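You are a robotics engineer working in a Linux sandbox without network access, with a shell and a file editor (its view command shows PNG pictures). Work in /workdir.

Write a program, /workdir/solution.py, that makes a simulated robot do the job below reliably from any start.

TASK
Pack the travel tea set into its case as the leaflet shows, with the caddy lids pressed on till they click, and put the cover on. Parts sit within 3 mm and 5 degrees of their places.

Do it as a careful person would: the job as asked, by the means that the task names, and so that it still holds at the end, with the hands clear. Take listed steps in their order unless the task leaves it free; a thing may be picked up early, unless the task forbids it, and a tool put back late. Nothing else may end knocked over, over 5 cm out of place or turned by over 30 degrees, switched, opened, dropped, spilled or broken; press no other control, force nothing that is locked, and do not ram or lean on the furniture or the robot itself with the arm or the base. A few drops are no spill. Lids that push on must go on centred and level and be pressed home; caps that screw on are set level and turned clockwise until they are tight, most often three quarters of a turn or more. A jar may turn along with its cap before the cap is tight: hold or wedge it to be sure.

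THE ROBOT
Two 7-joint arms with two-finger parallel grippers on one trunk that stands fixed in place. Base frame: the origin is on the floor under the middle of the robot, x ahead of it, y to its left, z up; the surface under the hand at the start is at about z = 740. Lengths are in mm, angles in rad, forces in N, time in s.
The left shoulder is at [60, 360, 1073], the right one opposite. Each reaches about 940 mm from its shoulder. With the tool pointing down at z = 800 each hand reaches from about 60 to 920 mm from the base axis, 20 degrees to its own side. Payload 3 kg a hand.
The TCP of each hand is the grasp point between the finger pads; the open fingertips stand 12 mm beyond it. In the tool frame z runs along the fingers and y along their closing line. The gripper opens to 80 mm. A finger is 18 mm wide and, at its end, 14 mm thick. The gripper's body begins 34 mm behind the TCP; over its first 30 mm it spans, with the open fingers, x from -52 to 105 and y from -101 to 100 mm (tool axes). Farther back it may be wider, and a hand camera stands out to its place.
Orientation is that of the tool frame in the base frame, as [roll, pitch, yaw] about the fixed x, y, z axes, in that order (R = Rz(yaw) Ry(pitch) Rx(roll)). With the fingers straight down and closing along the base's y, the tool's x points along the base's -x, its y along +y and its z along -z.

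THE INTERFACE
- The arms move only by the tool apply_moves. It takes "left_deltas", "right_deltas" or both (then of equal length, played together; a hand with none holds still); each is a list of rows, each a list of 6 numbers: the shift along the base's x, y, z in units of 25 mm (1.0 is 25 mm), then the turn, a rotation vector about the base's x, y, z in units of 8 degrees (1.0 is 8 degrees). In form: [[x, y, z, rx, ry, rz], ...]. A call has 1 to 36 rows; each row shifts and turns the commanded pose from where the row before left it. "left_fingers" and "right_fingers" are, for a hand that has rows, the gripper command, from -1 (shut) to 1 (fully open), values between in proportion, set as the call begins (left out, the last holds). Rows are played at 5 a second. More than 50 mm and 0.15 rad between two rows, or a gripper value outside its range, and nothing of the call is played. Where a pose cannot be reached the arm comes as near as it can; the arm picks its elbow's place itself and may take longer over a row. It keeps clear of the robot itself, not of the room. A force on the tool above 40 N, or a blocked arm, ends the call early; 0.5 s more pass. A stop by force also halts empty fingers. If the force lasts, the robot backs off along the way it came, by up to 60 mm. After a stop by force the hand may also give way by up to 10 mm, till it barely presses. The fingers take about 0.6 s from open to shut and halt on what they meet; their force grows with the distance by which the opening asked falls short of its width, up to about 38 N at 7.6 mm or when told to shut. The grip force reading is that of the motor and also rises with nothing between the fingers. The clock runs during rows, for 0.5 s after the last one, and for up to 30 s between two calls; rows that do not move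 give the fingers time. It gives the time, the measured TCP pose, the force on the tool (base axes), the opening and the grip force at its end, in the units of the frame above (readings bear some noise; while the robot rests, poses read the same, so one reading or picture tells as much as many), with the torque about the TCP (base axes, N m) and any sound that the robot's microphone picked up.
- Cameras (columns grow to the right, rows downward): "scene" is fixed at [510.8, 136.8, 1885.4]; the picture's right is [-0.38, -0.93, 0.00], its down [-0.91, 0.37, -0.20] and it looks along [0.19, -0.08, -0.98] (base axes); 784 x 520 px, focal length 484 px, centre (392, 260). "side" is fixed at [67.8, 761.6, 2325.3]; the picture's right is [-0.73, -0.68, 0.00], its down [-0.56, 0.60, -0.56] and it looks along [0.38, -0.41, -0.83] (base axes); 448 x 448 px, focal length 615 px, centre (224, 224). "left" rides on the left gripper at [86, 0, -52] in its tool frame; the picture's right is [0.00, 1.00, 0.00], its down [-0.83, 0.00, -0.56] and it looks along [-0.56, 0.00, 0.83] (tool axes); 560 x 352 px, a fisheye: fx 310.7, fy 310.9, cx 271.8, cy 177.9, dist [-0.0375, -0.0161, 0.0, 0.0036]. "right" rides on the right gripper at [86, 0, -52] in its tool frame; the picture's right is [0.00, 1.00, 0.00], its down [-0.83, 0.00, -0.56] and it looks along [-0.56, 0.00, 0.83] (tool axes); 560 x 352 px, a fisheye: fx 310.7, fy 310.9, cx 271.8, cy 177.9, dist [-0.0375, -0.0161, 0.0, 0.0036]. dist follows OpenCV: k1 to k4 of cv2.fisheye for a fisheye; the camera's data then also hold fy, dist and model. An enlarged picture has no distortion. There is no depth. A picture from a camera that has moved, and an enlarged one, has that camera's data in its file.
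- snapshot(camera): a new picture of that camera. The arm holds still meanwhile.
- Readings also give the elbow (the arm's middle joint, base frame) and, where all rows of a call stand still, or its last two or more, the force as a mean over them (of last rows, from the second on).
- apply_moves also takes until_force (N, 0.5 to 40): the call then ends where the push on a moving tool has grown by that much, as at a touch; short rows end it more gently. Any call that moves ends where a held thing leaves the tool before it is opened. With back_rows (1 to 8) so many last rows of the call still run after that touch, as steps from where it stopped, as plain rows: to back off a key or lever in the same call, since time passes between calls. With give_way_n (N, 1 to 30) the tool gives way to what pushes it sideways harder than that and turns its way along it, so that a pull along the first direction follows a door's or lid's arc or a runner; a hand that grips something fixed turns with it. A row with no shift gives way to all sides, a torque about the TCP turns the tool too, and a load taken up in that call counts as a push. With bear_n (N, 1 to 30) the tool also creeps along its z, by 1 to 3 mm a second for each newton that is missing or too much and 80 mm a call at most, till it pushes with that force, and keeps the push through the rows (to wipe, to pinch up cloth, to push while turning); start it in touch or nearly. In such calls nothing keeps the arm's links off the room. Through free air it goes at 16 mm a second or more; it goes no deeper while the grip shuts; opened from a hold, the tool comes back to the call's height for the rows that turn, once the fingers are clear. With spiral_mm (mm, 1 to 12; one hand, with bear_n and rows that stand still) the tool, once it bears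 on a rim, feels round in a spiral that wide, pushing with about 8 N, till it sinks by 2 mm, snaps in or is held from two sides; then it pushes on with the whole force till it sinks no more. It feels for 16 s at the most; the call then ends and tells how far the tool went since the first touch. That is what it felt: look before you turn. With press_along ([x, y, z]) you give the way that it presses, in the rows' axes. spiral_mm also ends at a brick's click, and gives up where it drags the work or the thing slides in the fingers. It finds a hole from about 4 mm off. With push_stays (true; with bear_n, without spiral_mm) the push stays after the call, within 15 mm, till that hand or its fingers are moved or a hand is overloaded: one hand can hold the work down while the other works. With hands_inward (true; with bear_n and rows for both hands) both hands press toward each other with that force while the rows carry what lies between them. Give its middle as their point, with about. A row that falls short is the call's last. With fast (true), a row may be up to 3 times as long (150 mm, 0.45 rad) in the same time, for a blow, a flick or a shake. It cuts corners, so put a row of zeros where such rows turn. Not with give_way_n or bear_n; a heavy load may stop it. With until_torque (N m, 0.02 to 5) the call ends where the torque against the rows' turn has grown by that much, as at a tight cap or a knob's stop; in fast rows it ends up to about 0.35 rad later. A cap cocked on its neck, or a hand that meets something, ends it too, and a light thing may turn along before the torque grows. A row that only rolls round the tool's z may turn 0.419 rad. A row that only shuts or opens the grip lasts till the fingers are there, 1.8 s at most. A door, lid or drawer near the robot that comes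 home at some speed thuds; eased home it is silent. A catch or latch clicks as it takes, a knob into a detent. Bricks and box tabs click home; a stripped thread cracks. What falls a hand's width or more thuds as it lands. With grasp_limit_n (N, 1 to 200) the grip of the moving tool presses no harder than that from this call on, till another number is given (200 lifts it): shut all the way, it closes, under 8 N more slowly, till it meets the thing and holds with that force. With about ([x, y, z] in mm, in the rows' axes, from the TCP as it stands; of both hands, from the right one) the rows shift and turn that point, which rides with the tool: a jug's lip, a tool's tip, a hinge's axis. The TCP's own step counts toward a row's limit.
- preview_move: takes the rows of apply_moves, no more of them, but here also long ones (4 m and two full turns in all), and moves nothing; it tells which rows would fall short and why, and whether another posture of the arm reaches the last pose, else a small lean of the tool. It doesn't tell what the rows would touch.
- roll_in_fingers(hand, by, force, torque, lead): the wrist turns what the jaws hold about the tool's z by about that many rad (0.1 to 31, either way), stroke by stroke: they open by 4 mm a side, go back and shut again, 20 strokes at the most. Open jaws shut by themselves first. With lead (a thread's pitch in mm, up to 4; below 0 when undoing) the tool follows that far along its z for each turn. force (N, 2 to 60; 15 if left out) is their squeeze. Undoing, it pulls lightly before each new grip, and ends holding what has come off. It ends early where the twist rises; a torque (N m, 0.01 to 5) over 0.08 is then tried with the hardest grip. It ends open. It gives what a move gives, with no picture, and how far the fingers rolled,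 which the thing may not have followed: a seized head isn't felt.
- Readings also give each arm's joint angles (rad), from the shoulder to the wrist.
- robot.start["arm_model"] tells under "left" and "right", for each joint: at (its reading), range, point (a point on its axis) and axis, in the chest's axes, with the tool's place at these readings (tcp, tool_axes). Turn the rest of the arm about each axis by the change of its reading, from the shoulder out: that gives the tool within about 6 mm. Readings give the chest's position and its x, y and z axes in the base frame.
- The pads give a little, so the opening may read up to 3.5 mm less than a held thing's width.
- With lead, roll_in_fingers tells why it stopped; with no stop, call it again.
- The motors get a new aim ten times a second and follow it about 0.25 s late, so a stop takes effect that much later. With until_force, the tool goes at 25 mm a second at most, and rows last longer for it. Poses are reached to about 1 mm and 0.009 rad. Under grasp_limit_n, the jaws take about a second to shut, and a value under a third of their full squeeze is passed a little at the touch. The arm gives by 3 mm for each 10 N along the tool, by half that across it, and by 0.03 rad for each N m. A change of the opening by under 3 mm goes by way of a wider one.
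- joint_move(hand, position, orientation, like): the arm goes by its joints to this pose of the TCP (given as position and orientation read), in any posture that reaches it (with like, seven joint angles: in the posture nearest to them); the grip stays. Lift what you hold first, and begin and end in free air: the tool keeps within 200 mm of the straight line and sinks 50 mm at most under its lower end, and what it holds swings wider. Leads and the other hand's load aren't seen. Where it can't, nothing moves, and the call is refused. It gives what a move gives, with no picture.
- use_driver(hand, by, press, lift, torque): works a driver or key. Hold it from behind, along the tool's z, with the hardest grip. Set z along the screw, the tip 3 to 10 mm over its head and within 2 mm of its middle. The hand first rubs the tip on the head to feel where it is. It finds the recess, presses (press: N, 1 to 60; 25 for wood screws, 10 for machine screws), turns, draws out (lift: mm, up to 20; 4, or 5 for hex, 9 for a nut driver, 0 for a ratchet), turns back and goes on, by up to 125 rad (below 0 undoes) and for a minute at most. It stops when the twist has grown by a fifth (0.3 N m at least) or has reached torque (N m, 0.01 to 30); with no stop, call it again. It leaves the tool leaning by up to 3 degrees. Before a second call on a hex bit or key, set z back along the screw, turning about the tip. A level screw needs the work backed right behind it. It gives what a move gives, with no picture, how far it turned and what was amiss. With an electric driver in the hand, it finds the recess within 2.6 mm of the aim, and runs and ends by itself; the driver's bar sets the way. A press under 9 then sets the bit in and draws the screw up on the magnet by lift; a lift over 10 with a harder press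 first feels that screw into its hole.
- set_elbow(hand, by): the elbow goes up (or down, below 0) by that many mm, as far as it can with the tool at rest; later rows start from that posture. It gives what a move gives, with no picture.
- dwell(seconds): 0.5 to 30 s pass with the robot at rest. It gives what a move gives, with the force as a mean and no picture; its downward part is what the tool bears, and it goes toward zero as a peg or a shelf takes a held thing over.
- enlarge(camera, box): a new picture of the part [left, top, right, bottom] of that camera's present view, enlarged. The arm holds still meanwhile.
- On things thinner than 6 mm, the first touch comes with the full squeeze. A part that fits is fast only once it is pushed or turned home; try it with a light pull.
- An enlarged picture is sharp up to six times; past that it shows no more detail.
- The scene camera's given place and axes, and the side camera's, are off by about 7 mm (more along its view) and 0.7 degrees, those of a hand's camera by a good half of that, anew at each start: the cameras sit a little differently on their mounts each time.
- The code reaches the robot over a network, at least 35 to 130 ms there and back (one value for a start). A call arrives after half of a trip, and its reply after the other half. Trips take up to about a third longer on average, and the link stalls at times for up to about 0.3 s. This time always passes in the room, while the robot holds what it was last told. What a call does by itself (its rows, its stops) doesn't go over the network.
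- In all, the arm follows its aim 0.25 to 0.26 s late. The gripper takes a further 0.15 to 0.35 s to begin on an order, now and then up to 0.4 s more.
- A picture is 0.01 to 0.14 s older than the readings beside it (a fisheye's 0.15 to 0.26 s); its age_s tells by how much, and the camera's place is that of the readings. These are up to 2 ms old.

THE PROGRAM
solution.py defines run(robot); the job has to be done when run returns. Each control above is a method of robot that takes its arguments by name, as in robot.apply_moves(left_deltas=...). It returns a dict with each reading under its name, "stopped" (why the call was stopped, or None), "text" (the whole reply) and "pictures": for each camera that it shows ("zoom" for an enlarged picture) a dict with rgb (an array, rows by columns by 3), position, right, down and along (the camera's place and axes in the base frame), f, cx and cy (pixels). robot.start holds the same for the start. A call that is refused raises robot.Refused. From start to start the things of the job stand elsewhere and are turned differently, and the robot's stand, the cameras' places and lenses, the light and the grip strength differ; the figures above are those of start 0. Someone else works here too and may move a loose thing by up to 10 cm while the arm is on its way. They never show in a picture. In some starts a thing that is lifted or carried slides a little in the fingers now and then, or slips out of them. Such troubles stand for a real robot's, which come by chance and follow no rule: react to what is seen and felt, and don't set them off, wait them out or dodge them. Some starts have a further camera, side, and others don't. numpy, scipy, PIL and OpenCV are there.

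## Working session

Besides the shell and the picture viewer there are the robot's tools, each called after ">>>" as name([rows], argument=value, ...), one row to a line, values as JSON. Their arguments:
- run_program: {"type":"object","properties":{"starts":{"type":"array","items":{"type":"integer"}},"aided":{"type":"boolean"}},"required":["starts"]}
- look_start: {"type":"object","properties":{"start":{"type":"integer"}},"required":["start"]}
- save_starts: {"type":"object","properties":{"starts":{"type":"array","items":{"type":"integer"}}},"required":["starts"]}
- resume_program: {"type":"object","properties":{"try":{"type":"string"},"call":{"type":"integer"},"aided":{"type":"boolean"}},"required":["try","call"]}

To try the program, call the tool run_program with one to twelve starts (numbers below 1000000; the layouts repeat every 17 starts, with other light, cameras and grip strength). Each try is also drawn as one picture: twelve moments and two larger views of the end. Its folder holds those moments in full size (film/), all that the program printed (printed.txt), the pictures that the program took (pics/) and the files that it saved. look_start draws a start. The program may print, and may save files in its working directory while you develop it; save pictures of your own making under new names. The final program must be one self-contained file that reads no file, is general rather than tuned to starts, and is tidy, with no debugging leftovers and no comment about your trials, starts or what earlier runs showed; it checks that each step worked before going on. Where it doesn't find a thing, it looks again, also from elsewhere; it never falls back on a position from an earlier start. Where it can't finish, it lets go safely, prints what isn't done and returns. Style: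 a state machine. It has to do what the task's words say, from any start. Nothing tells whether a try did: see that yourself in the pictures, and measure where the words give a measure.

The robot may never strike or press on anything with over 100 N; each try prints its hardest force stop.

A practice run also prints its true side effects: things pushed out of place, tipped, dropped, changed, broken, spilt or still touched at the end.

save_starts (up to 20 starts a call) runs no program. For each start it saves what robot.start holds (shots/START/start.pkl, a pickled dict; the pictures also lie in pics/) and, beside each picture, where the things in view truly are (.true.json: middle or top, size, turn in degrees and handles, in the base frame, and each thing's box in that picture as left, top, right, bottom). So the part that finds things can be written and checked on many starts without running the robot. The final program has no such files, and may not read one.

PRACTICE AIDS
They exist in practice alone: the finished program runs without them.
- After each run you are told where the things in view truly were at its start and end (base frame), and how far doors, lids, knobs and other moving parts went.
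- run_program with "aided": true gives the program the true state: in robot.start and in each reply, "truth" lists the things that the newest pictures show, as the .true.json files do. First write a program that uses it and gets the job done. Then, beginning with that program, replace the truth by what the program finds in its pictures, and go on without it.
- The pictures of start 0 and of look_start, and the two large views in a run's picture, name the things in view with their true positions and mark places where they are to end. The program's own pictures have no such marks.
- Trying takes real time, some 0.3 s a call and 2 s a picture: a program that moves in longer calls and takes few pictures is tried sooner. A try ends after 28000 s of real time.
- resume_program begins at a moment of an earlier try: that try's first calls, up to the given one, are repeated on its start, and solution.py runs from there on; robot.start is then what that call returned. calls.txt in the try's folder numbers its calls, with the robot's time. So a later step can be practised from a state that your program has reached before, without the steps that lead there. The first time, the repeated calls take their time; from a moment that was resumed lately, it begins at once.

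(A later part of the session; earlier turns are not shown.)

View /workdir/runs/033_start176/film.png

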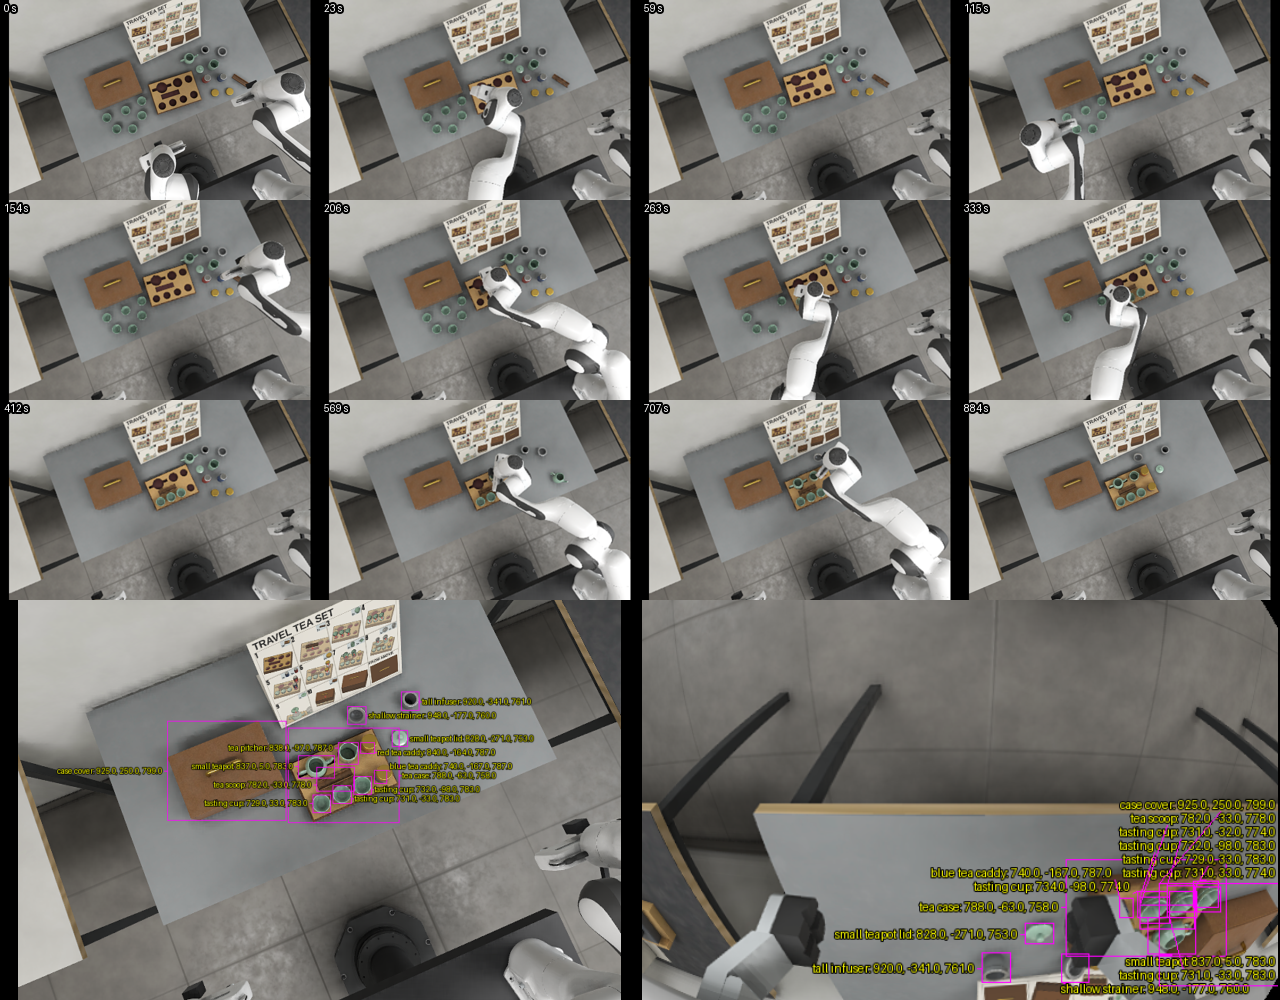

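```bash
cd /workdir && cat src/e_plan.py && cat src/d_robot.py
```

```text
# ---------------------------------------------------------------- planning grasps

class Relief:
    """The heights of things over the table, widened by a choice of margins."""

    def __init__(self, things, table):
        self.low = WORKSPACE[0] - 100
        self.heights = np.full(np.rint(np.ptp(WORKSPACE, axis=0) + 200).astype(int), table, np.float32)
        for thing in things:
            points = carry(thing.pose, thing.kind.fine_skin)
            cells = np.clip((points[:, :2] - self.low + 0.5).astype(int), 0, np.array(self.heights.shape) - 1)
            np.maximum.at(self.heights, tuple(cells.T), points[:, 2].astype(np.float32))
        self.widened = {}

    def rise(self, poses, points, margin):
        """For each pose, how far it must go up for its points to clear everything."""
        if margin not in self.widened:
            disc = norm(np.moveaxis(np.mgrid[-margin:margin + 1, -margin:margin + 1], 0, -1)) < margin + 0.5
            self.widened[margin] = cv2.dilate(self.heights, disc.astype(np.uint8))
        rows = (make_pose((*-self.low, 0)) @ poses).reshape(-1, 4, 4)[:, :3].swapaxes(0, 1).astype(np.float32)
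        columns, rises = np.c_[points, np.ones(len(points))].T.astype(np.float32), np.zeros(rows.shape[1])
        for first in range(0, len(rises), 64):
            x, y, z = rows[:, first:first + 64] @ columns
            under = cv2.remap(self.widened[margin], y, x, cv2.INTER_NEAREST, borderMode=cv2.BORDER_REPLICATE)
            rises[first:first + 64] = (under - z).max(1)
        return rises.reshape(poses.shape[:-2])


BODY_POINTS = np.vstack([block.skin(14.0) for block in HAND_BODY])
WRIST_POINTS = np.vstack([circle(0, 0, y, 55, 14.0)[0][:, [0, 2, 1]] for y in range(-90, 91, 15)])
MARGINS = {1: 6.0, 2: 3.5, 3: 2.2, 5: 1.0, 8: 0.3, 12: 0.0}      # room beside the fingers, and its cost


def finger_points(opening):
    return np.vstack([block.skin(4.6) for block in fingers(opening)])


def hand_points(opening):
    return np.vstack([finger_points(opening), BODY_POINTS])


class Manner(Enum):
    LIFT = auto()
    TUG = auto()            # pinched, it slides along the table
    HOOK = auto()           # it slides along the table with the fingers spread in its mouth
    DRAG = auto()           # it slides under the fingertips that press on it
    PUSH = auto()           # it slides or rolls ahead of the fingers


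def styles(thing, manner):
    """Ways to take hold, as (height of the pads' middle, their offset from the axis, tilt, lean, cost)."""
    kind, grips = thing.kind, thing.kind.grips
    slants = [(tilt, 0) for tilt in (-26, -20, -14, -8, 0, 8, 14, 20, 26, 32, 38, 44)]
    if kind is COVER:
        slants = [(0, lean) for lean in range(-36, 37, 6)]
    elif thing.toppled:
        band = kind.skin[kind.skin[:, 1] > kind.skin[:, 1].max() - 0.3, 2]
        heights = [(height, 0) for height in np.linspace(band.min(), band.max(), 1 + int(np.ptp(band) / 9))]
        heights += [(band.max() + 4, 2)] + [(band.min() - under, under / 2) for under in (4, 9, 10.5, 12)]
        return np.array([(height, offset, tilt * DEG, 0, cost + (abs(height - kind.height / 2) + abs(offset)) / 15)
                         for height, cost in heights for offset in ((0, -30, 30) if kind.across else (0,))
                         for tilt in range(-175, 180, 10)])
    elif manner is Manner.HOOK:
        radius, height = kind.mouth
        room = np.sqrt(radius ** 2 - 14.5 ** 2) - 8.5
        grips = [(height - 7, share * room, 2 + 2 * share) for share in (0, 0.5, 1)]
        slants = [(tilt, 0) for tilt in (8, 26, 32, 38, 44, 49)]
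    return np.array([(tips + 9 * (np.cos(tilt) + abs(np.sin(tilt))), shift, tilt, lean, cost)
                     for tips, offset, cost in grips for tilt, lean in np.array(slants) * DEG
                     for shift in {offset, -offset}])


def grasps(kind, ways, yaws):
    """Tool poses in a thing's frame, by style and by turn about its axis."""
    tools = [make_pose((offset, 0, height), tool_axes(0.0, tilt, lean)) @ make_pose(-3 * UP)
             for height, offset, tilt, lean, _ in ways]
    return np.array([upright(*kind.hold) @ upright(0, 0, 0, yaw) for yaw in yaws]) @ np.array(tools)[:, None]


def poses_of(positions, axes):
    """An array of poses from arrays of positions and of axes that broadcast together."""
    poses = np.tile(np.eye(4), (*np.broadcast_shapes(positions.shape[:-1], axes.shape[:-2]), 1, 1))
    poses[..., :3, :3], poses[..., :3, 3] = axes, positions
    return poses


@dataclass
class Plan:
    arm: Arm
    thing: Thing
    goal: np.ndarray        # the thing's pose at the end
    grasp: np.ndarray       # the tool's pose in the thing's frame
    opening: float          # of the fingers as they come down
    manner: Manner
    cost: float
    pick: np.ndarray = None     # the tool's pose when it took hold
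    attempts: int = 0           # to seat the thing


def cheapest(plans):
    return min(filter(None, plans), key=lambda plan: plan.cost, default=None)


def least_cost(plans):
    return min((plan.cost for plan in plans), default=np.inf)


class Planner:
    """Chooses the arm and the grasp that take a thing from where it is to a goal."""

    def __init__(self, arms, thing, others, table, manner=Manner.LIFT):
        self.arms, self.thing, self.table, self.manner = arms, thing, table, manner
        self.relief, self.own_relief = Relief(others, table), Relief([thing], table - 100)
        kind, ways = thing.kind, styles(thing, manner)
        width = np.ptp(kind.skin[:, 1]) if thing.toppled else kind.width
        self.opening = 0.0 if manner in (Manner.HOOK, Manner.PUSH) else width + kind.spread
        self.fingers = finger_points(self.opening)
        self.yaws = np.arange(0, 360, 180 if kind.across else 7.5) * DEG
        self.grasps, self.prices = grasps(kind, ways, self.yaws), ways[:, -1]
        self.usable = manner is Manner.HOOK or self.passes_thing(thing.pose @ self.grasps)
        self.picks = self.rate(thing.pose, True)

    def passes_thing(self, poses):
        """Whether the hand can come down to the tool poses without meeting the thing itself."""
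        return self.own_relief.rise(poses, hand_points(self.opening + 4), 3) < -0.3

    def rate_tools(self, arm, poses, wanted):
        """The cost of each wanted pose of the tool, and the room beside the fingers there."""
        possible = wanted & (poses[..., 2, 2] < -0.39)
        for lift in (0, 60):
            possible[possible] = arm.reaches(make_pose(UP * lift) @ poses[possible])
        possible[possible] = self.relief.rise(poses[possible], BODY_POINTS, 10) < -4
        wrists = arm.wrist(poses[possible])[0]
        wrists = poses_of(wrists, rot(np.outer(arm.bearing(wrists), UP)).reshape(-1, 3, 3))
        possible[possible] = self.relief.rise(wrists, WRIST_POINTS, 10) < -8
        room, cost = np.zeros(possible.shape), np.full(possible.shape, np.inf)
        for margin, price in MARGINS.items():
            possible[possible] = self.relief.rise(poses[possible], self.fingers, margin) < -1
            room[possible], cost[possible] = margin, price
        tools = poses[room > 0]
        spare, bend, turn = arm.posture(tools)
        strain = 4 * np.exp(-spare / 8) + np.exp((0.1 - bend) / 0.2) + ((turn + 0.6) / 2.2) ** 2
        slant = (np.arccos(np.minimum(-tools[:, 2, 2], 1)) / (31 * DEG)) ** 2
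        cost[room > 0] += strain + slant + 40 * tools[:, 2, 1] ** 2 * (self.thing.kind is not COVER)
        return cost, room

    def rate(self, pose, wanted):
        """For each arm, the ratings of the wanted grasps on the thing at that pose."""
        return {arm: self.rate_tools(arm, pose @ self.grasps, wanted & self.usable) for arm in self.arms}

    def plan(self, arm, goal, grasp, room, cost):
        wider = np.clip(2 * room - 4, 0, 9) if self.manner in (Manner.LIFT, Manner.TUG) else 0
        return Plan(arm, self.thing, goal, grasp, min(self.opening + wider, FULL_OPENING), self.manner, cost)

    def akin(self, ratings):
        """The grasps that hold the thing like one of those rated possible."""
        possible = np.any([np.isfinite(cost) for cost, _ in ratings.values()], 0)
        return possible if self.thing.kind.period == 2 * np.pi else possible.any(1, keepdims=True)

    def way_is_free(self, arm, start, goal, grasp, room=8):
        if self.manner is Manner.LIFT:
            return arm.reaches(arm.way(shifted(start @ grasp, UP * 60), shifted(goal @ grasp, UP * 60))[1], 0.0).all()
        path = arm.between(start @ grasp, goal @ grasp, np.linspace(0, 1, 16))
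        skin = carry(inverse(grasp), self.thing.kind.skin + UP * 3)
        margin = next((margin for margin in (8, 5, 2) if self.relief.rise(path[0], skin, margin) < 0), 0)
        return (arm.reaches(path).all() and self.relief.rise(path[1:], skin, margin).max() < 0
                and self.relief.rise(path, hand_points(self.opening), int(min(room, 8))).max() < -3)

    def link(self, start, picks, goal, places):
        """The cheapest plan from start to goal with the rated grasps, or None."""
        kind, plans = self.thing.kind, []
        spins = self.yaws[:, None] - self.yaws
        allowed = np.abs(wrap(spins, kind.period)) < 0.01 if kind.period else np.ones(spins.shape, bool)
        for arm in self.arms:
            (pick, room), (place, _) = picks[arm], places[arm]
            rows = np.flatnonzero(np.isfinite(pick.min(1) + place.min(1)))
            first, last = (arm.posture(pose @ self.grasps[rows])[2] for pose in (start, goal))
            costs = self.prices[rows, None, None] + pick[rows, :, None] + place[rows, None]
            costs = np.where(allowed, costs + 0.4 * abs(first[:, :, None] - last[:, None]), np.inf)
            for row, i, j in zip(*np.unravel_index(np.argsort(costs, None)[:30], costs.shape)):
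                grasp, end = self.grasps[rows[row], i], goal @ upright(0, 0, 0, spins[j, i])
                if np.isfinite(costs[row, i, j]) and self.way_is_free(arm, start, end, grasp):
                    plans.append(self.plan(arm, end, grasp, room[rows[row], i], costs[row, i, j]))
                    break
        return cheapest(plans)

    def direct(self, goal):
        return self.link(self.thing.pose, self.picks, goal, self.rate(goal, self.akin(self.picks)))

    def by_way_of(self, spots, goal, later):
        """The first leg of a way to the goal on which the thing is put down at one of the spots, or None.

        later is the planner for the second leg.
        """
        places, ways = later.rate(goal, True), []
        if not (self.akin(self.picks).any() and later.akin(places).any()):
            return None
        for spot in islice((spot for spot in spots if self.relief.rise(spot, self.thing.kind.skin, 12) < 1), 600):
            first = self.direct(spot)
            second = first and later.link(spot, later.rate(spot, later.akin(places)), goal, places)
            if second:
                first.cost += second.cost
                ways.append(first)
                if len(ways) == 16:
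                    break
        return cheapest(ways)

    def righting(self, places, penalties):
        """The move that does most to stand a fallen thing up: it is set on its edge at one of the places, and settles.

        Where the hand needs the room, it is let go a little over the table. If it will still lie then, its top shall
        point to the shoulder, for the next move.
        """
        kind, plans = self.thing.kind, []
        places, penalties = np.vstack([places, places + UP * 10]), np.r_[penalties, penalties + 5]
        yaws, tilts = (grid.ravel() * DEG for grid in np.mgrid[0:360:30, -48:64:6])
        for arm, (pick, room) in self.picks.items():
            prices = self.prices + pick.min(1)
            for style in sorted(np.flatnonzero(prices < 14), key=prices.__getitem__):
                grasp = self.grasps[style, pick[style].argmin()]
                axes = tool_axes(yaws, tilts) @ grasp[:3, :3].T
                leans = np.arccos(np.clip(axes[:, 2, 2], -1, 1)) / DEG
                rests = kind.resting[np.minimum(leans + 12, 180).astype(int)]
                level = axes[:, :, 2] * (1, 1, 0)
                lowest = (axes[:, 2] @ kind.skin.T).min(1, keepdims=True)
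                goals = poses_of(places[:, None] - level * kind.height / 2 - lowest * UP, axes)
                facing = unit(arm.shoulder - places) @ unit(level).T
                costs = prices[style] + rests / 5 + abs(leans - rests) / 20 + (rests > 0) * (14 - 4 * facing)
                costs += penalties[:, None]
                costs += self.rate_tools(arm, goals @ grasp, costs < least_cost(plans))[0]
                best = np.unravel_index(costs.argmin(), costs.shape)
                if costs[best] < least_cost(plans) and self.way_is_free(arm, self.thing.pose, goals[best], grasp):
                    plans.append(self.plan(arm, goals[best], grasp, room[style, pick[style].argmin()], costs[best]))
        return cheapest(plans)

    def push(self, crowding):
        """The push with shut fingers that does most to lessen the crowding, a cost of where the thing's middle is."""
        thing, plans = self.thing, []
        gaps, heights, yaws, tilts = (grid.ravel() for grid in np.meshgrid(
            range(24, 76, 4), (self.table + 17, thing.middle[2] + 11), range(0, 360, 30), range(-26, 43, 13)))
        for way in heading(np.arange(0, 360, 15) * DEG):
            gains = {far: crowding(thing.middle) - crowding(thing.middle + far * way) for far in (35, 60, 85)}
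            if max(gains.values()) < 0.3:
                continue
            behind = thing.middle * (1, 1, 0) - np.outer(gaps, way) + np.outer(heights, UP)
            tools = poses_of(behind, tool_axes(yaws * DEG, tilts * DEG))
            usable = self.passes_thing(tools)
            for arm in self.arms:
                costs, room = self.rate_tools(arm, tools, usable)
                best = (costs + gaps / 8).argmin()
                for far, gain in gains.items():
                    goal, grasp = shifted(thing.pose, far * way), inverse(thing.pose) @ tools[best]
                    cost = costs[best] - 2 * gain if gain > 0.3 else np.inf
                    if cost < least_cost(plans) and self.way_is_free(arm, thing.pose, goal, grasp, room[best]):
                        plans.append(self.plan(arm, goal, grasp, room[best], cost))
        return cheapest(plans)


# ---------------------------------------------------------------- the robot

TOOL_DOWN = np.diag([-1.0, 1.0, -1.0])
CAMERA_PLACE = np.array([86.0, 0.0, -52.0])     # in the tool frame
CAMERA_AXIS = np.array([-0.5624, 0.0, 0.8269])
FULL_OPENING = 80.0
HIGH = 910.0        # at this height of the TCP the hand clears everything on the table
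ROW_UNITS = np.repeat([25.0, 8 * DEG], 3)
ELBOW_UP = [0.0, 0.0, 0.0, 2.2, 0.0, 0.9, 0.0]      # joint angles


class Trouble(Exception):
    """Something did not go as planned; the job takes stock and tries again."""


def tool_axes(yaw, tilt=0.0, lean=0.0):
    """Fingers down, tilted about their closing line (above 0: the camera rises), then that line leaned and turned."""
    angles = np.stack(np.broadcast_arrays(yaw, lean, tilt), -1)
    return Rotation.from_euler("ZXY", angles.reshape(-1, 3)).as_matrix().reshape(*angles.shape, 3) @ TOOL_DOWN


class Arm:
    """One arm: its readings, its reach and its moves."""
    UPPER_ARM, FOREARM, FOREARM_BEND, WRIST_OFFSET, HAND_LENGTH = 326.6, 392.8, 0.2116, 88.0, 207.0

    def __init__(self, rig, name):
        self.rig, self.name, self.side = rig, name, 1 if name == "left" else -1
        self.shoulder = np.add(rig.start["chest position"], rig.start["arm_model"][name]["point"][0])
        self.home = make_pose(self.shoulder + (350, self.side * 70, -40), TOOL_DOWN)
        self.ready = make_pose(self.shoulder + (640, 0, -70), TOOL_DOWN)

    def reading(self, what):
        return self.rig.readings[f"{self.name}_{what}"]

    @property
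    def pose(self):
        return make_pose(self.reading("position"), Rotation.from_euler("xyz", self.reading("orientation")).as_matrix())

    @property
    def width(self):
        return self.reading("width")

    @property
    def twisted(self):
        """Whether the elbow has strayed far from over the line from shoulder to wrist."""
        return abs(self.reading("joint angles")[2]) > 1.3

    def is_near(self, pose, slack):
        return norm(difference(pose, self.pose) / np.repeat([slack, slack / 75], 3)) < 1

    def bearing(self, position):
        return np.arctan2(position[..., 1] - self.shoulder[1], position[..., 0] - self.shoulder[0])

    def wrist(self, poses):
        """For tool poses, with the elbow up: the wrist's middle, and the direction from there to the tool's axis."""
        flange = poses[..., :3, 3] - self.HAND_LENGTH * poses[..., :3, 2]
        outward = unit(np.cross(poses[..., :3, 2], np.cross(UP, flange - self.shoulder)))
        return flange - self.WRIST_OFFSET * outward, outward

    def posture(self, poses):
        """For tool poses, with the elbow up: the reach to spare, the sine of the wrist's bend and the hand's turn.

        The turn is that of the last joint: 0 with the camera toward the shoulder.
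        """
        wrist, outward = self.wrist(poses)
        line = wrist - self.shoulder
        span = norm(line)
        cosine = (span ** 2 + self.FOREARM ** 2 - self.UPPER_ARM ** 2) / (2 * span * self.FOREARM)
        slope = np.arcsin(line[..., 2] / span) - np.arccos(np.clip(cosine, -1, 1)) - self.FOREARM_BEND
        forearm = unit(line * (1, 1, 0)) * np.cos(slope)[..., None] + UP * np.sin(slope)[..., None]
        turn = np.arctan2(-self.side * (outward * poses[..., :3, 1]).sum(-1), -(outward * poses[..., :3, 0]).sum(-1))
        spare = self.UPPER_ARM + self.FOREARM - span
        return spare, (forearm * outward).sum(-1), wrap(turn + np.pi / 4) - np.pi / 4

    def reaches(self, poses, spare=2.0):
        left, bend, turn = self.posture(poses)
        return (left > spare) & (left < 400) & (bend > -0.15) & (turn > -202 * DEG) & (turn < 105 * DEG)

    def split(self, pose):
        """A pose as (x, y, z, yaw, tilt, lean), the yaw within the hand's range."""
        yaw, lean, tilt = Rotation.from_matrix(pose[:3, :3] @ TOOL_DOWN).as_euler("ZXY")
        middle = self.bearing(pose[:3, 3]) - self.side * np.pi / 4
        return np.r_[pose[:3, 3], wrap(yaw - middle) + middle, tilt, lean]

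    def between(self, first, last, shares):
        a, b = self.split(first), self.split(last)
        return np.array([make_pose(x[:3], tool_axes(*x[3:])) for x in a + np.outer(shares, b - a)])

    def drawn_in(self, pose, radius):
        outward = (pose[:3, 3] - self.shoulder) * (1, 1, 0)
        return shifted(pose, -unit(outward) * max(norm(outward) - radius, 0))

    def way(self, first, last, wide_load=False):
        """The stops from first to last and the poses on the way.

        The hand is drawn in first if it cannot turn far out, or if its load would sweep the back of the table.
        """
        for radius in (2000, 780, 740, 700, 660, 620)[wide_load:]:
            stops = [first, self.drawn_in(first, radius), self.drawn_in(last, radius), last]
            poses = np.vstack([self.between(a, b, np.linspace(0, 1, 30)) for a, b in zip(stops, stops[1:])])
            spare = self.posture(poses)[0]
            if spare.min() > min(spare[0], spare[-1], 10) - 1:
                break
        return stops, poses

    def route(self, stops, stride):
        """Poses, one a row, through the stops; the steps are shorter near each stop."""
        poses = [self.pose]
        for stop in stops:
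            change = self.split(stop) - self.split(poses[-1])
            if len(poses) > 1 and not change.round(2).any():
                continue
            count = int(1.3 * max(norm(change[:3]) / stride, abs(change[3:]).sum() / 0.14)) + 1
            shares = np.arange(1, count + 1) / count
            poses += list(self.between(poses[-1], stop, shares - 0.28 * np.sin(2 * np.pi * shares) / (2 * np.pi)))
        return poses

    def apply(self, rows, opening=None, **options):
        if opening is not None:
            options[f"{self.name}_fingers"] = float(np.clip(2 * opening / FULL_OPENING - 1, -1, 1))
        return self.rig.call("apply_moves", **{f"{self.name}_deltas": np.round(rows, 5).tolist()}, **options)

    def play(self, stops, stride=46.0, rest=1, **options):
        """Goes through the stops. Returns why a touch stopped the arm early, or None."""
        poses = self.route(stops, stride)
        poses += poses[-1:] * rest
        for first in range(0, len(poses) - 1, 36):
            leg = poses[first:first + 37]
            stopped = self.apply([difference(b, a) / ROW_UNITS for a, b in zip(leg, leg[1:])], **options)["stopped"]
            if stopped:
                return stopped
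            if not self.is_near(leg[-1], 30):
                raise Trouble(f"the {self.name} arm fell short of where it was sent")
        return None

    def move(self, *stops, slack=6.0, **options):
        """Goes through the stops in free air."""
        for way in (stops, stops[-1:]):
            stopped = self.play(way, **options)
            if stopped:
                raise Trouble(f"the {self.name} arm {stopped}")
            if self.is_near(stops[-1], slack):
                return
        raise Trouble(f"the {self.name} arm did not get where it was sent")

    def swing(self, target, **options):
        """Goes to about the target, high over the table, with the fingers open."""
        self.leave_home()
        stops = self.way(shifted(self.pose, UP * max(HIGH - self.pose[2, 3], 0)), target)[0]
        self.move(*stops, slack=30.0, opening=FULL_OPENING, **options)

    def by_joints(self, pose):
        """For the way between home and ready: the upper arm passes the vertical, where rows may flip the shoulder."""
        self.rig.call("joint_move", hand=self.name, position=pose[:3, 3].tolist(), like=ELBOW_UP,
                      orientation=Rotation.from_matrix(pose[:3, :3]).as_euler("xyz").tolist())

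    def leave_home(self):
        if self.is_near(self.home, 30):
            self.by_joints(self.ready)

    def park(self):
        """Goes home, out of the scene camera's view of the table."""
        if not self.is_near(self.home, 30):
            self.swing(self.ready, rest=0)
            self.by_joints(self.home)

    def trim(self, target, point=np.zeros(3), tolerance=0.5, turn=0.9 * DEG, tries=4):
        """Brings a point of the tool's frame to where the target has it. A turn smaller than the given one is left."""
        for _ in range(tries):
            miss = carry(target, point) - carry(self.pose, point)
            if norm(difference(target, self.pose)[3:]) > turn:
                self.move(target)
            elif norm(miss * (1, 1, 0.6)) > tolerance:
                self.move(shifted(self.pose, miss))
            else:
                return

    def grip(self, opening, rows=4, **options):
        self.apply(np.zeros((rows, 6)), opening, **options)

    def viewpoint(self, target, distance, axes):
        """The tool pose from which the camera looks at the target; far out, it looks more aslant than asked."""
        across = unit(np.cross(target - self.shoulder, UP))
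        for slant in np.arange(0, 50, 4) * DEG:
            turned = rot(across * slant) @ axes
            level, sight = target - turned @ CAMERA_PLACE, turned @ CAMERA_AXIS
            pose = make_pose(level - max(distance, (level[2] - HIGH) / min(sight[2], -0.3)) * sight, turned)
            if self.reaches(pose, 15):
                return pose
        return None


def hand_part(block, tool):
    foot = np.r_[(block.low[:2] + block.high[:2]) / 2, block.low[2]]
    return Thing(Kind("hand", "black", [Block(block.low - foot, block.high - foot)]), tool @ make_pose(foot))


class Rig:
    """The robot's arms and cameras."""

    def __init__(self, robot):
        self.robot, self.start, self.readings = robot, robot.start, dict(robot.start)
        self.arms = [Arm(self, "left"), Arm(self, "right")]
        self.mounts = {camera: np.zeros(6) for camera in ("scene", "left", "right")}

    def call(self, control, **arguments):
        reply = getattr(self.robot, control)(**arguments)
        self.readings.update({"heard": None, **reply})
        return reply

    def lens(self, camera):
        """The camera's whole view, from where it is now."""
        data = self.start["pictures"][camera]
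        for arm in self.arms:
            if arm.name == camera:
                axes = Rotation.from_euler("xyz", self.start[f"{camera}_orientation"]).as_matrix()
                moved = arm.pose @ inverse(make_pose(self.start[f"{camera}_position"], axes))
                data = dict(data, position=carry(moved, data["position"]),
                            **{key: moved[:3, :3] @ data[key] for key in ("right", "down", "along")})
        return Lens(data, self.mounts[camera])

    def _enlarge(self, camera, low, high):
        return self.call("enlarge", camera=camera, box=np.r_[low, high].round(1).tolist())["pictures"]["zoom"]

    def look(self, camera, points):
        """An enlarged picture of the part of the camera's view that holds the points."""
        lens = self.lens(camera)
        pixels = np.clip(lens.project(points), 0, lens.size)
        low, high = pixels.min(0) - 4, pixels.max(0) + 4
        half = np.maximum(high - low, 60) / 2
        middle = np.clip((low + high) / 2, np.minimum(half, lens.size / 2), np.maximum(lens.size - half, lens.size / 2))
        data = self._enlarge(camera, np.maximum(middle - half, 0), np.minimum(middle + half, lens.size))
        blockers = [hand_part(block, arm.pose) for arm in self.arms
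                    for block in fingers(arm.width) + (HAND_BODY[:1] if arm.name == camera else HAND_BODY)]
        return View(data, self.mounts[camera], blockers)

    def panorama(self, corners, mm_per_pixel=0.8):
        """The scene camera's view of a flat region, put together from enlarged pictures."""
        lens = self.lens("scene")
        zoom = max(1.0, 1 / (mm_per_pixel * lens.pixels_per_mm(corners.mean(0))))
        outline = lens.project(corners).astype(np.float32)
        low, high = np.maximum(outline.min(0), 0), np.minimum(outline.max(0), lens.size)
        tile = lens.size / zoom
        counts = np.ceil((high - low) / (tile - 2)).astype(int)
        whole = dict(lens.data, f=lens.data["f"] * zoom, cx=(lens.data["cx"] - low[0]) * zoom,
                     cy=(lens.data["cy"] - low[1]) * zoom)
        whole["rgb"] = np.zeros((*np.ceil((high - low) * zoom).astype(int)[::-1], 3), np.uint8)
        for index in np.ndindex(*counts):
            corner = np.minimum(low + (tile - 2) * index, lens.size - tile)
            square = (corner + tile * np.array([(0, 0), (1, 0), (1, 1), (0, 1)])).astype(np.float32)
            if cv2.intersectConvexConvex(square, cv2.convexHull(outline))[0] > 0:
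                data = self._enlarge("scene", corner, corner + tile)
                scale = whole["f"] / data["f"]
                warp = np.array([[scale, 0, whole["cx"] - 0.5 - scale * (data["cx"] - 0.5)],
                                 [0, scale, whole["cy"] - 0.5 - scale * (data["cy"] - 0.5)]])
                cv2.warpAffine(data["rgb"], warp, whole["rgb"].shape[1::-1], whole["rgb"], cv2.INTER_LINEAR,
                               cv2.BORDER_TRANSPARENT)
        return View(whole, self.mounts["scene"])
```

```bash
cd /workdir && sed -n 1,400p src/f_job.py
```

```text
# ---------------------------------------------------------------- the job

TABLE = 740.0       # about; it is measured by touch
FINGERTIP = np.array([0.0, 0.0, 12.0])
TOLERANCE = (3.0, 5 * DEG)
LEAD = 0.5          # a thing that is lowered and let go ends about so much farther from the shoulder
NESTING = 9.0       # a cup stands so much higher than the one that it sits in
EASY_REACH = 855.0  # from a shoulder, along the table
PATIENCE = 16       # so many plans and troubles in a row, with nothing packed in between, end the job
TIME_LIMIT = 3000.0     # s


@dataclass(eq=False)
class Slot:
    """A place in the case, as the leaflet shows it."""
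    step: int
    name: str
    kind: Kind
    place: tuple            # x, y and z in the case's frame
    host: "Slot" = None     # the slot whose thing it rests on
    play: float = 0.0       # how far off its host's middle it may be set
    thing: Thing = None     # what has been packed there
    corrections: int = 0    # how often it was set anew


def leaflet_slots():
    """The places in the order in which they are filled."""
    def pocket(step, name, kind, key):
        return Slot(step, name, kind, (*POCKETS[key][:2], POCKET_FLOOR))

    def on(step, name, kind, host, height, play=0.0):
        return Slot(step, name, kind, tuple(np.add(host.place, UP * height)), host, play)

    cups = [pocket(3, f"lower cup {i}", CUP, f"cup {i}") for i in (1, 2, 3)]
    blue, red = pocket(5, "blue caddy", BLUE_CADDY, "blue"), pocket(5, "red caddy", RED_CADDY, "red")
    pitcher, teapot = pocket(7, "pitcher", PITCHER, "pitcher"), pocket(7, "teapot", TEAPOT, "teapot")
    infuser = on(8, "infuser", INFUSER, teapot, 15.5, 0.7)
    return [Slot(2, "scoop", SCOOP, (np.mean(SCOOP_SLOT[:2]), np.mean(SCOOP_SLOT[2:]), SLOT_FLOOR)), *cups,
            *(on(4, f"upper cup {i}", CUP, cup, NESTING, 1.0) for i, cup in enumerate(cups, 1)), blue, red,
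            *(on(6, f"lid of the {tin.name}", CADDY_LID, tin, 50.0) for tin in (blue, red)), pitcher, teapot,
            on(8, "strainer", STRAINER, pitcher, 40.0, 0.6), infuser,
            on(9, "teapot lid", TEAPOT_LID, infuser, 37.5, 0.7), Slot(10, "cover", COVER, (0, 0, CASE_RIM))]


class State(Enum):
    CALIBRATE = auto()
    SURVEY = auto()
    LOCATE = auto()
    CHOOSE = auto()
    APPROACH = auto()
    GRASP = auto()
    TUG = auto()
    DRAG = auto()
    PUSH = auto()
    CARRY = auto()
    SEAT = auto()
    RELEASE = auto()
    PRESS = auto()
    VERIFY = auto()
    INSPECT = auto()
    RECOVER = auto()
    PUT_BACK = auto()
    FINISH = auto()
    DONE = auto()


def surroundings(point, radius, height):
    return np.vstack([circle(*point[:2], point[2] + z, radius, radius / 3)[0] for z in (0, height)])


class Job:
    """The state machine. Each state is a method that returns the next state, or raises Trouble."""

    def __init__(self, robot):
        self.rig, self.slots, self.table = Rig(robot), leaflet_slots(), TABLE
        self.case, self.loose, self.newcomers = None, [], []
        self.search = self.first_image = self.table_top = None
        self.slot = self.plan = self.held = None
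        self.patience, self.clicked, self.inspected = PATIENCE, False, False

    def run(self, state=State.CALIBRATE):
        while state is not State.DONE:
            try:
                state = getattr(self, state.name.lower())()
            except (Trouble, self.rig.robot.Refused) as trouble:
                print(f"{state.name.lower()}: {trouble}")
                self.patience -= 1
                if state is State.FINISH:
                    state = State.DONE
                else:
                    state = State.FINISH if self.exhausted() else State.RECOVER
        left = [slot.name for slot in self.slots if not slot.thing or self.misfit(slot, slot.thing) > 1]
        print("Not done: " + ", ".join(left) if left else "The tea set is packed and the cover is on.")

    # ---- what is where

    @property
    def arm(self):
        return self.plan.arm

    @property
    def idle_arm(self):
        return next(arm for arm in self.rig.arms if arm is not self.arm)

    def exhausted(self):
        return self.patience < 0 or self.rig.readings["t"] > TIME_LIMIT

    def nearest_arm(self, point):
        return min(self.rig.arms, key=lambda arm: norm(arm.shoulder - point))

    def open_slots(self):
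        return [slot for slot in self.slots if not slot.thing]

    def packed(self):
        return [slot.thing for slot in self.slots if slot.thing]

    def topmost(self):
        """The filled slots with nothing packed on them."""
        hosts = [slot.host for slot in self.slots if slot.thing]
        return [slot for slot in self.slots if slot.thing and slot not in hosts]

    def others(self, *but):
        return [thing for thing in [self.case, *self.packed(), *self.loose] if thing and thing not in but]

    def missing(self):
        wanted = [slot.kind for slot in self.open_slots()]
        for thing in self.loose:
            wanted.remove(thing.kind)
        return wanted

    def is_holding(self):
        return bool(self.held) and self.arm.width > 5 and self.arm.reading("gripper_force") > 3

    def stands_on_table(self, thing):
        return lean_of(thing.pose) < 6 * DEG and thing.position[2] < self.table + 3

    def misfit(self, slot, thing):
        """How far the thing is from the slot's place, as a share of what is allowed."""
        miss = inverse(self.case.pose @ upright(*slot.place)) @ thing.pose
        turn = abs(wrap(yaw_of(miss), thing.kind.period)) if thing.kind.period else 0.0
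        return max(norm(miss[:3, 3]) / TOLERANCE[0], max(lean_of(miss), turn) / TOLERANCE[1])

    def goal(self, slot):
        """The slot's place, or the nearest to it that its host allows."""
        goal = self.case.pose @ upright(*slot.place)
        if slot.host and slot.host.thing:
            aside = (carry(slot.host.thing.pose, UP * slot.host.kind.height) - goal[:3, 3]) * (1, 1, 0)
            goal = shifted(goal, unit(aside) * max(norm(aside) - slot.play, 0))
        return goal

    def destination(self):
        """Where the held thing is aimed at: its goal, turned as planned."""
        if not self.slot:
            return self.plan.goal
        goal = self.goal(self.slot)
        goal = shifted(goal, -LEAD * heading(self.arm.bearing(goal[:3, 3])))
        spin = yaw_of(self.plan.goal) - yaw_of(goal)
        period = self.held.kind.period
        return goal @ upright(0, 0, 0, spin - wrap(spin, period) if period else spin)

    def place(self, thing, pose):
        """Notes a thing's new pose; the case takes its contents along."""
        if thing is self.case:
            for content in self.packed():
                content.pose = pose @ inverse(thing.pose) @ content.pose
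        thing.pose = pose

    def refit(self, thing, views, reach=4.0, give=np.inf, axes=np.eye(3)[:2]):
        """Fits a thing anew within reach of its known pose along two axes. Returns whether it is there.

        It keeps its height and its lean, unless the pictures put them off by more than give (mm or 1.5 degrees each).
        """
        others = self.others(thing)
        near, far = Thing(thing.kind, thing.pose), Thing(thing.kind, thing.pose)
        slide(far, views[0], others, reach, max(0.5, reach / 8), axes)
        best = near if fit_well(near, views, others) > fit_well(far, views, others) - 0.02 else far
        free = Thing(thing.kind, best.pose)
        if fit(free, views, others, FREE, (3.0, 2.0, 1.2, 0.7, 0.5)) < 0.42 and best.match < 0.42:
            return False
        change = difference(free.pose, best.pose)
        if max(abs(change[2]), norm(change[3:5]) / (1.5 * DEG)) > give and free.match > best.match + 0.03 * give:
            best = free
        self.place(thing, best.pose)
        thing.match = best.match
        return True

    def find_case_again(self, search):
        """Follows the case if it has been moved. Under a fallen cover it cannot be seen."""
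        if self.refit(self.case, [search.view], 8.0):
            return
        cover = self.missing() == [COVER] and find_cover(search)
        if cover and norm(cover.position - self.case.position) < 200:
            return
        for guess in search.guesses(CASE):
            turn = wrap(yaw_of(guess) - yaw_of(self.case.pose), np.pi)
            self.place(self.case, upright(*guess[:3, 3], yaw_of(self.case.pose) + turn))
            moved = Thing(CASE, self.case.pose)
            search.settle(moved, self.packed())
            self.place(self.case, moved.pose)
            if self.refit(self.case, [search.view]):
                return
        raise Trouble("the case is not in sight")

    # ---- plans

    def planner(self, thing, others=None, manner=Manner.LIFT):
        return Planner(self.rig.arms, thing, others or self.others(thing), self.table, manner)

    def detour(self, thing, spots, goal, later):
        """A move of the thing to one of the spots, from where the later planner takes it to the goal."""
        lift = self.planner(thing).by_way_of(spots, goal, later)
        if lift and lift.cost < 12 or not thing.kind.mouth or not self.stands_on_table(thing):
            return lift
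        return cheapest([lift, self.planner(thing, manner=Manner.HOOK).by_way_of(spots, goal, later)])

    def places(self, thing):
        """Points on the table, those first that are near the thing and near a shoulder."""
        def effort(spot):
            return norm(spot - thing.position) + min(norm(spot[:2] - arm.shoulder[:2]) for arm in self.rig.arms) / 2

        places = [spot for spot in workspace_grid(self.table, 25.0).reshape(-1, 3)
                  if cv2.pointPolygonTest(self.table_top, tuple(spot[:2]), True) > 0]
        return np.array(sorted(places, key=effort))

    def spots(self, thing):
        """Upright poses for the thing on the table."""
        turns = np.array([0, -25, 25, -50, 50] if thing.kind.period else [0]) * DEG
        return [upright(*place, yaw_of(thing.pose) + turn) for place in self.places(thing) for turn in turns]

    def crowding(self, thing, points):
        """A cost for having the thing's middle over the points: other things are near, or the shoulders far."""
        low = points * (1, 1, 0) + UP * (self.table + 12)
        gap = np.min([other.distance(low) for other in self.others(thing)], 0) - thing.kind.radius
        stretch = np.min([norm((low - arm.shoulder)[..., :2]) for arm in self.rig.arms], 0)
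        return np.maximum(100 - gap, 0) ** 2 / 400 + np.maximum(stretch - 720, 0) / 30

    def sets_anew(self, slot, thing):
        """Whether a thing sits near enough to the limit of its place to be taken up again; this is counted."""
        misfit = self.misfit(slot, thing)
        if misfit < {TEAPOT: 0.65, CADDY_LID: 1.0, COVER: 1.0}.get(thing.kind, 0.8) or slot.corrections >= 2:
            return False
        slot.corrections += 1
        return misfit > 1.3 or bool(self.planner(thing).direct(self.goal(slot)))

    def candidates(self, slot):
        goal = self.goal(slot)[:3, 3]
        return sorted((thing for thing in self.loose if thing.kind is slot.kind), key=lambda t: norm(t.position - goal))

    def early_plan(self):
        """A move of the teapot, if the tall caddies, once in the case, would bar the way to it."""
        slot = next(slot for slot in self.slots if slot.kind is TEAPOT)
        earlier = [s for s in self.slots[:self.slots.index(slot)] if not s.thing]
        if [s.kind for s in earlier[:2]] != [BLUE_CADDY, RED_CADDY]:
            return None
        teapot, goal = self.candidates(slot)[0], self.goal(slot)
        staying = [thing for thing in self.others(teapot) if thing not in self.loose
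                   or all(thing.kind is not s.kind for s in earlier)]
        later = self.planner(teapot, staying + [Thing(s.kind, self.goal(s)) for s in earlier])
        late = later.direct(goal) or later.by_way_of(self.spots(teapot), goal, later)
        if late and late.cost < 16:
            return None
        early = self.detour(teapot, self.spots(teapot), goal, later)
        return early if early and (not late or early.cost < late.cost - 2) else None

    def righting_plan(self, thing):
        """A move toward standing a thing up. The hand can tilt enough to turn a flat lid over only on a caddy's top."""
        if thing.kind is CADDY_LID and lean_of(thing.pose) > 150 * DEG and thing.position[2] < self.table + 80:
            tins = [slot.thing for slot in self.topmost() if slot.kind in (BLUE_CADDY, RED_CADDY)]
            perches = [tin.position + UP * (tin.kind.height + thing.kind.height) for tin in tins]
            return cheapest([self.planner(thing).direct(make_pose(perch, UPSIDE_DOWN)) for perch in perches])
        places, chosen = self.places(thing), []
        costs = self.crowding(thing, places) + np.arange(len(places)) / 100
        for i in np.argsort(costs):
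            if len(chosen) < 10 and costs[i] < costs.min() + 12 and all(norm(places[i] - places[chosen]) > 60):
                chosen.append(i)
        return self.planner(thing).righting(places[chosen], costs[chosen] - costs.min())

    def push_plan(self, thing):
        """A push into the open, for a thing on the table that the fingers cannot get round."""
        def crowding(point):
            return self.crowding(thing, point) + max(-cv2.pointPolygonTest(self.table_top, tuple(point[:2]), True), 0)

        on_table = thing.skin()[:, 2].min() < self.table + 3
        return self.planner(thing, manner=Manner.PUSH).push(crowding) if on_table else None

    def clearing_plan(self, thing):
        """A move that takes one of the thing's neighbours out of the way."""
        def distance(pose):
            return norm(pose[:3, 3] - thing.position)

        neighbours = [other for other in self.loose if other.kind is not COVER and 0 < distance(other.pose) < 150]
        for other in sorted(neighbours, key=lambda other: distance(other.pose)):
            goal = self.goal(next(slot for slot in self.open_slots() if slot.kind is other.kind))
            for far in (210, distance(other.pose) + 45):
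                spots = [spot for spot in self.spots(other) if distance(spot) > far]
                plan = self.detour(other, spots, goal, self.planner(other))
                if plan:
                    return plan
        return None

    def case_plan(self):
        """A tug on the case, if it stands so far out that a place in it is hard to reach."""
        slots = self.open_slots()
        places = np.array([slot.place for slot in slots])
        shoulders = np.array([self.nearest_arm(self.candidates(slot)[0].position).shoulder for slot in slots])

        def stretch(pose):
            return norm((carry(pose, places) - shoulders)[:, :2]).max()

        if stretch(self.case.pose) < EASY_REACH + 12 or any(slot.thing for slot in self.slots[1:4]):
            return None
        planner = self.planner(self.case, self.loose, Manner.TUG)
        steps = [np.array([x, y, 0, 0, 0, turn * DEG]) for x in range(-130, 1, 10) for y in range(-60, 61, 10)
                 for turn in (0, -6, 6, -12, 12)]
        goals = (nudged(self.case.pose, step) for step in sorted(steps, key=lambda s: norm(s[:2]) + 50 * abs(s[5])))
        plans = (planner.direct(goal) for goal in goals if stretch(goal) < EASY_REACH)
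        return next(filter(None, plans), None)

    def drag_plan(self, cover):
        """A pull on the cover's top that brings its handle within reach."""
        arm = self.nearest_arm(cover.position)
        inward = (arm.shoulder - cover.position) * (1, 1, 0)
        axes = tool_axes(arm.bearing(cover.position), -26 * DEG)
        tool = make_pose(cover.position + 74 * unit(inward) + UP * COVER_TOP - axes @ FINGERTIP, axes)
        if norm(inward) < 880 or not arm.reaches(tool):
            return None
        goal = shifted(cover.pose, inward - 850 * unit(inward))
        return Plan(arm, cover, goal, inverse(cover.pose) @ tool, 0.0, Manner.DRAG, 0.0)

    def best_move(self, pairs, due):
        """For pairs of a thing and a slot: the best plan, and its slot if it ends there."""
        thing, slot = pairs[0]
        options = [(self.planner(t).direct(self.goal(s)), s) for t, s in pairs if s in due and not t.toppled]
        plan, target = min((option for option in options if option[0]), key=lambda o: o[0].cost, default=(None, None))
        if plan and (plan.cost < 12 or thing.kind is COVER):
            return plan, target
        if thing.kind is COVER and self.stands_on_table(thing):
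            detour = self.drag_plan(thing)
        else:
            detour = (self.righting_plan(thing) if thing.toppled
                      else self.detour(thing, self.spots(thing), self.goal(slot), self.planner(thing)))
            if not (plan or detour):
                detour = self.push_plan(thing) or self.clearing_plan(thing)
        if not (plan or detour):
            raise Trouble(f"no way to take the {slot.name}")
        return (detour, None) if cheapest([plan, detour]) is detour else (plan, target)

    # ---- moves and looks

    def travel(self, arm, target, opening=None):
        """Up, across and down to the target, high enough for the hand and what it holds."""
        arm.leave_home()
        held = self.held if self.plan and arm is self.arm else None
        relief = Relief(self.others(held), self.table)
        points = hand_points(arm.width if held else FULL_OPENING)
        if held:
            points = np.vstack([points, carry(inverse(self.plan.grasp), held.kind.skin)])
        stops, path = arm.way(arm.pose, target, bool(held) and held.kind is COVER)
        level = (path[:, 2, 3] + relief.rise(path, points, 16)).max() + 12
        stops = [shifted(stop, UP * max(level - stop[2, 3], 0)) for stop in stops]
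        arm.move(*stops, target, opening=opening, stride=32.0 if held else 46.0, rest=2)

    def park(self, but=None):
        for arm in self.rig.arms:
            if arm is not but or arm.twisted:
                arm.park()

    def come_down(self):
        """Lowers the fingers to their planned place at the thing."""
        arm, thing = self.arm, self.plan.thing
        pick = thing.pose @ self.plan.grasp
        above = self.over(thing, pick, 16)
        arm.move(above)
        arm.trim(above, tolerance=0.8, tries=2)
        if arm.play([pick], 8.0, until_force=7.0):
            raise Trouble(f"the fingers met something beside the {thing.kind.name}")
        arm.trim(pick, tolerance=0.8, tries=2)

    def let_go(self):
        """Frees the fingers and draws them straight up."""
        arm, thing = self.arm, self.plan.thing
        width = arm.width + 0.6 if self.is_holding() else self.plan.opening - thing.kind.spread
        arm.grip(0.0 if self.plan.manner is Manner.HOOK else max(width, thing.kind.width) + thing.kind.spread)
        self.held = None
        rise = self.over(thing, arm.pose, 45)[2, 3] - arm.pose[2, 3]
        arm.move(shifted(arm.pose, UP * max(rise, 10)), stride=20.0, rest=2)

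    def over(self, thing, pose, clearance):
        """The tool pose raised until the TCP stands that far over the thing's top."""
        return shifted(pose, UP * (thing.skin()[:, 2].max() + clearance - pose[2, 3]))

    def raised(self, goal, margin, clearance):
        """The tool pose at which the held thing hangs that far over all that is within the margin of its goal."""
        rise = Relief(self.others(self.held), self.table).rise(goal, self.held.kind.skin, margin)
        return shifted(goal, UP * (rise + clearance)) @ self.plan.grasp

    def look_around(self, point, radius, height):
        return self.rig.look(self.arm.name, surroundings(point, radius, height))
```

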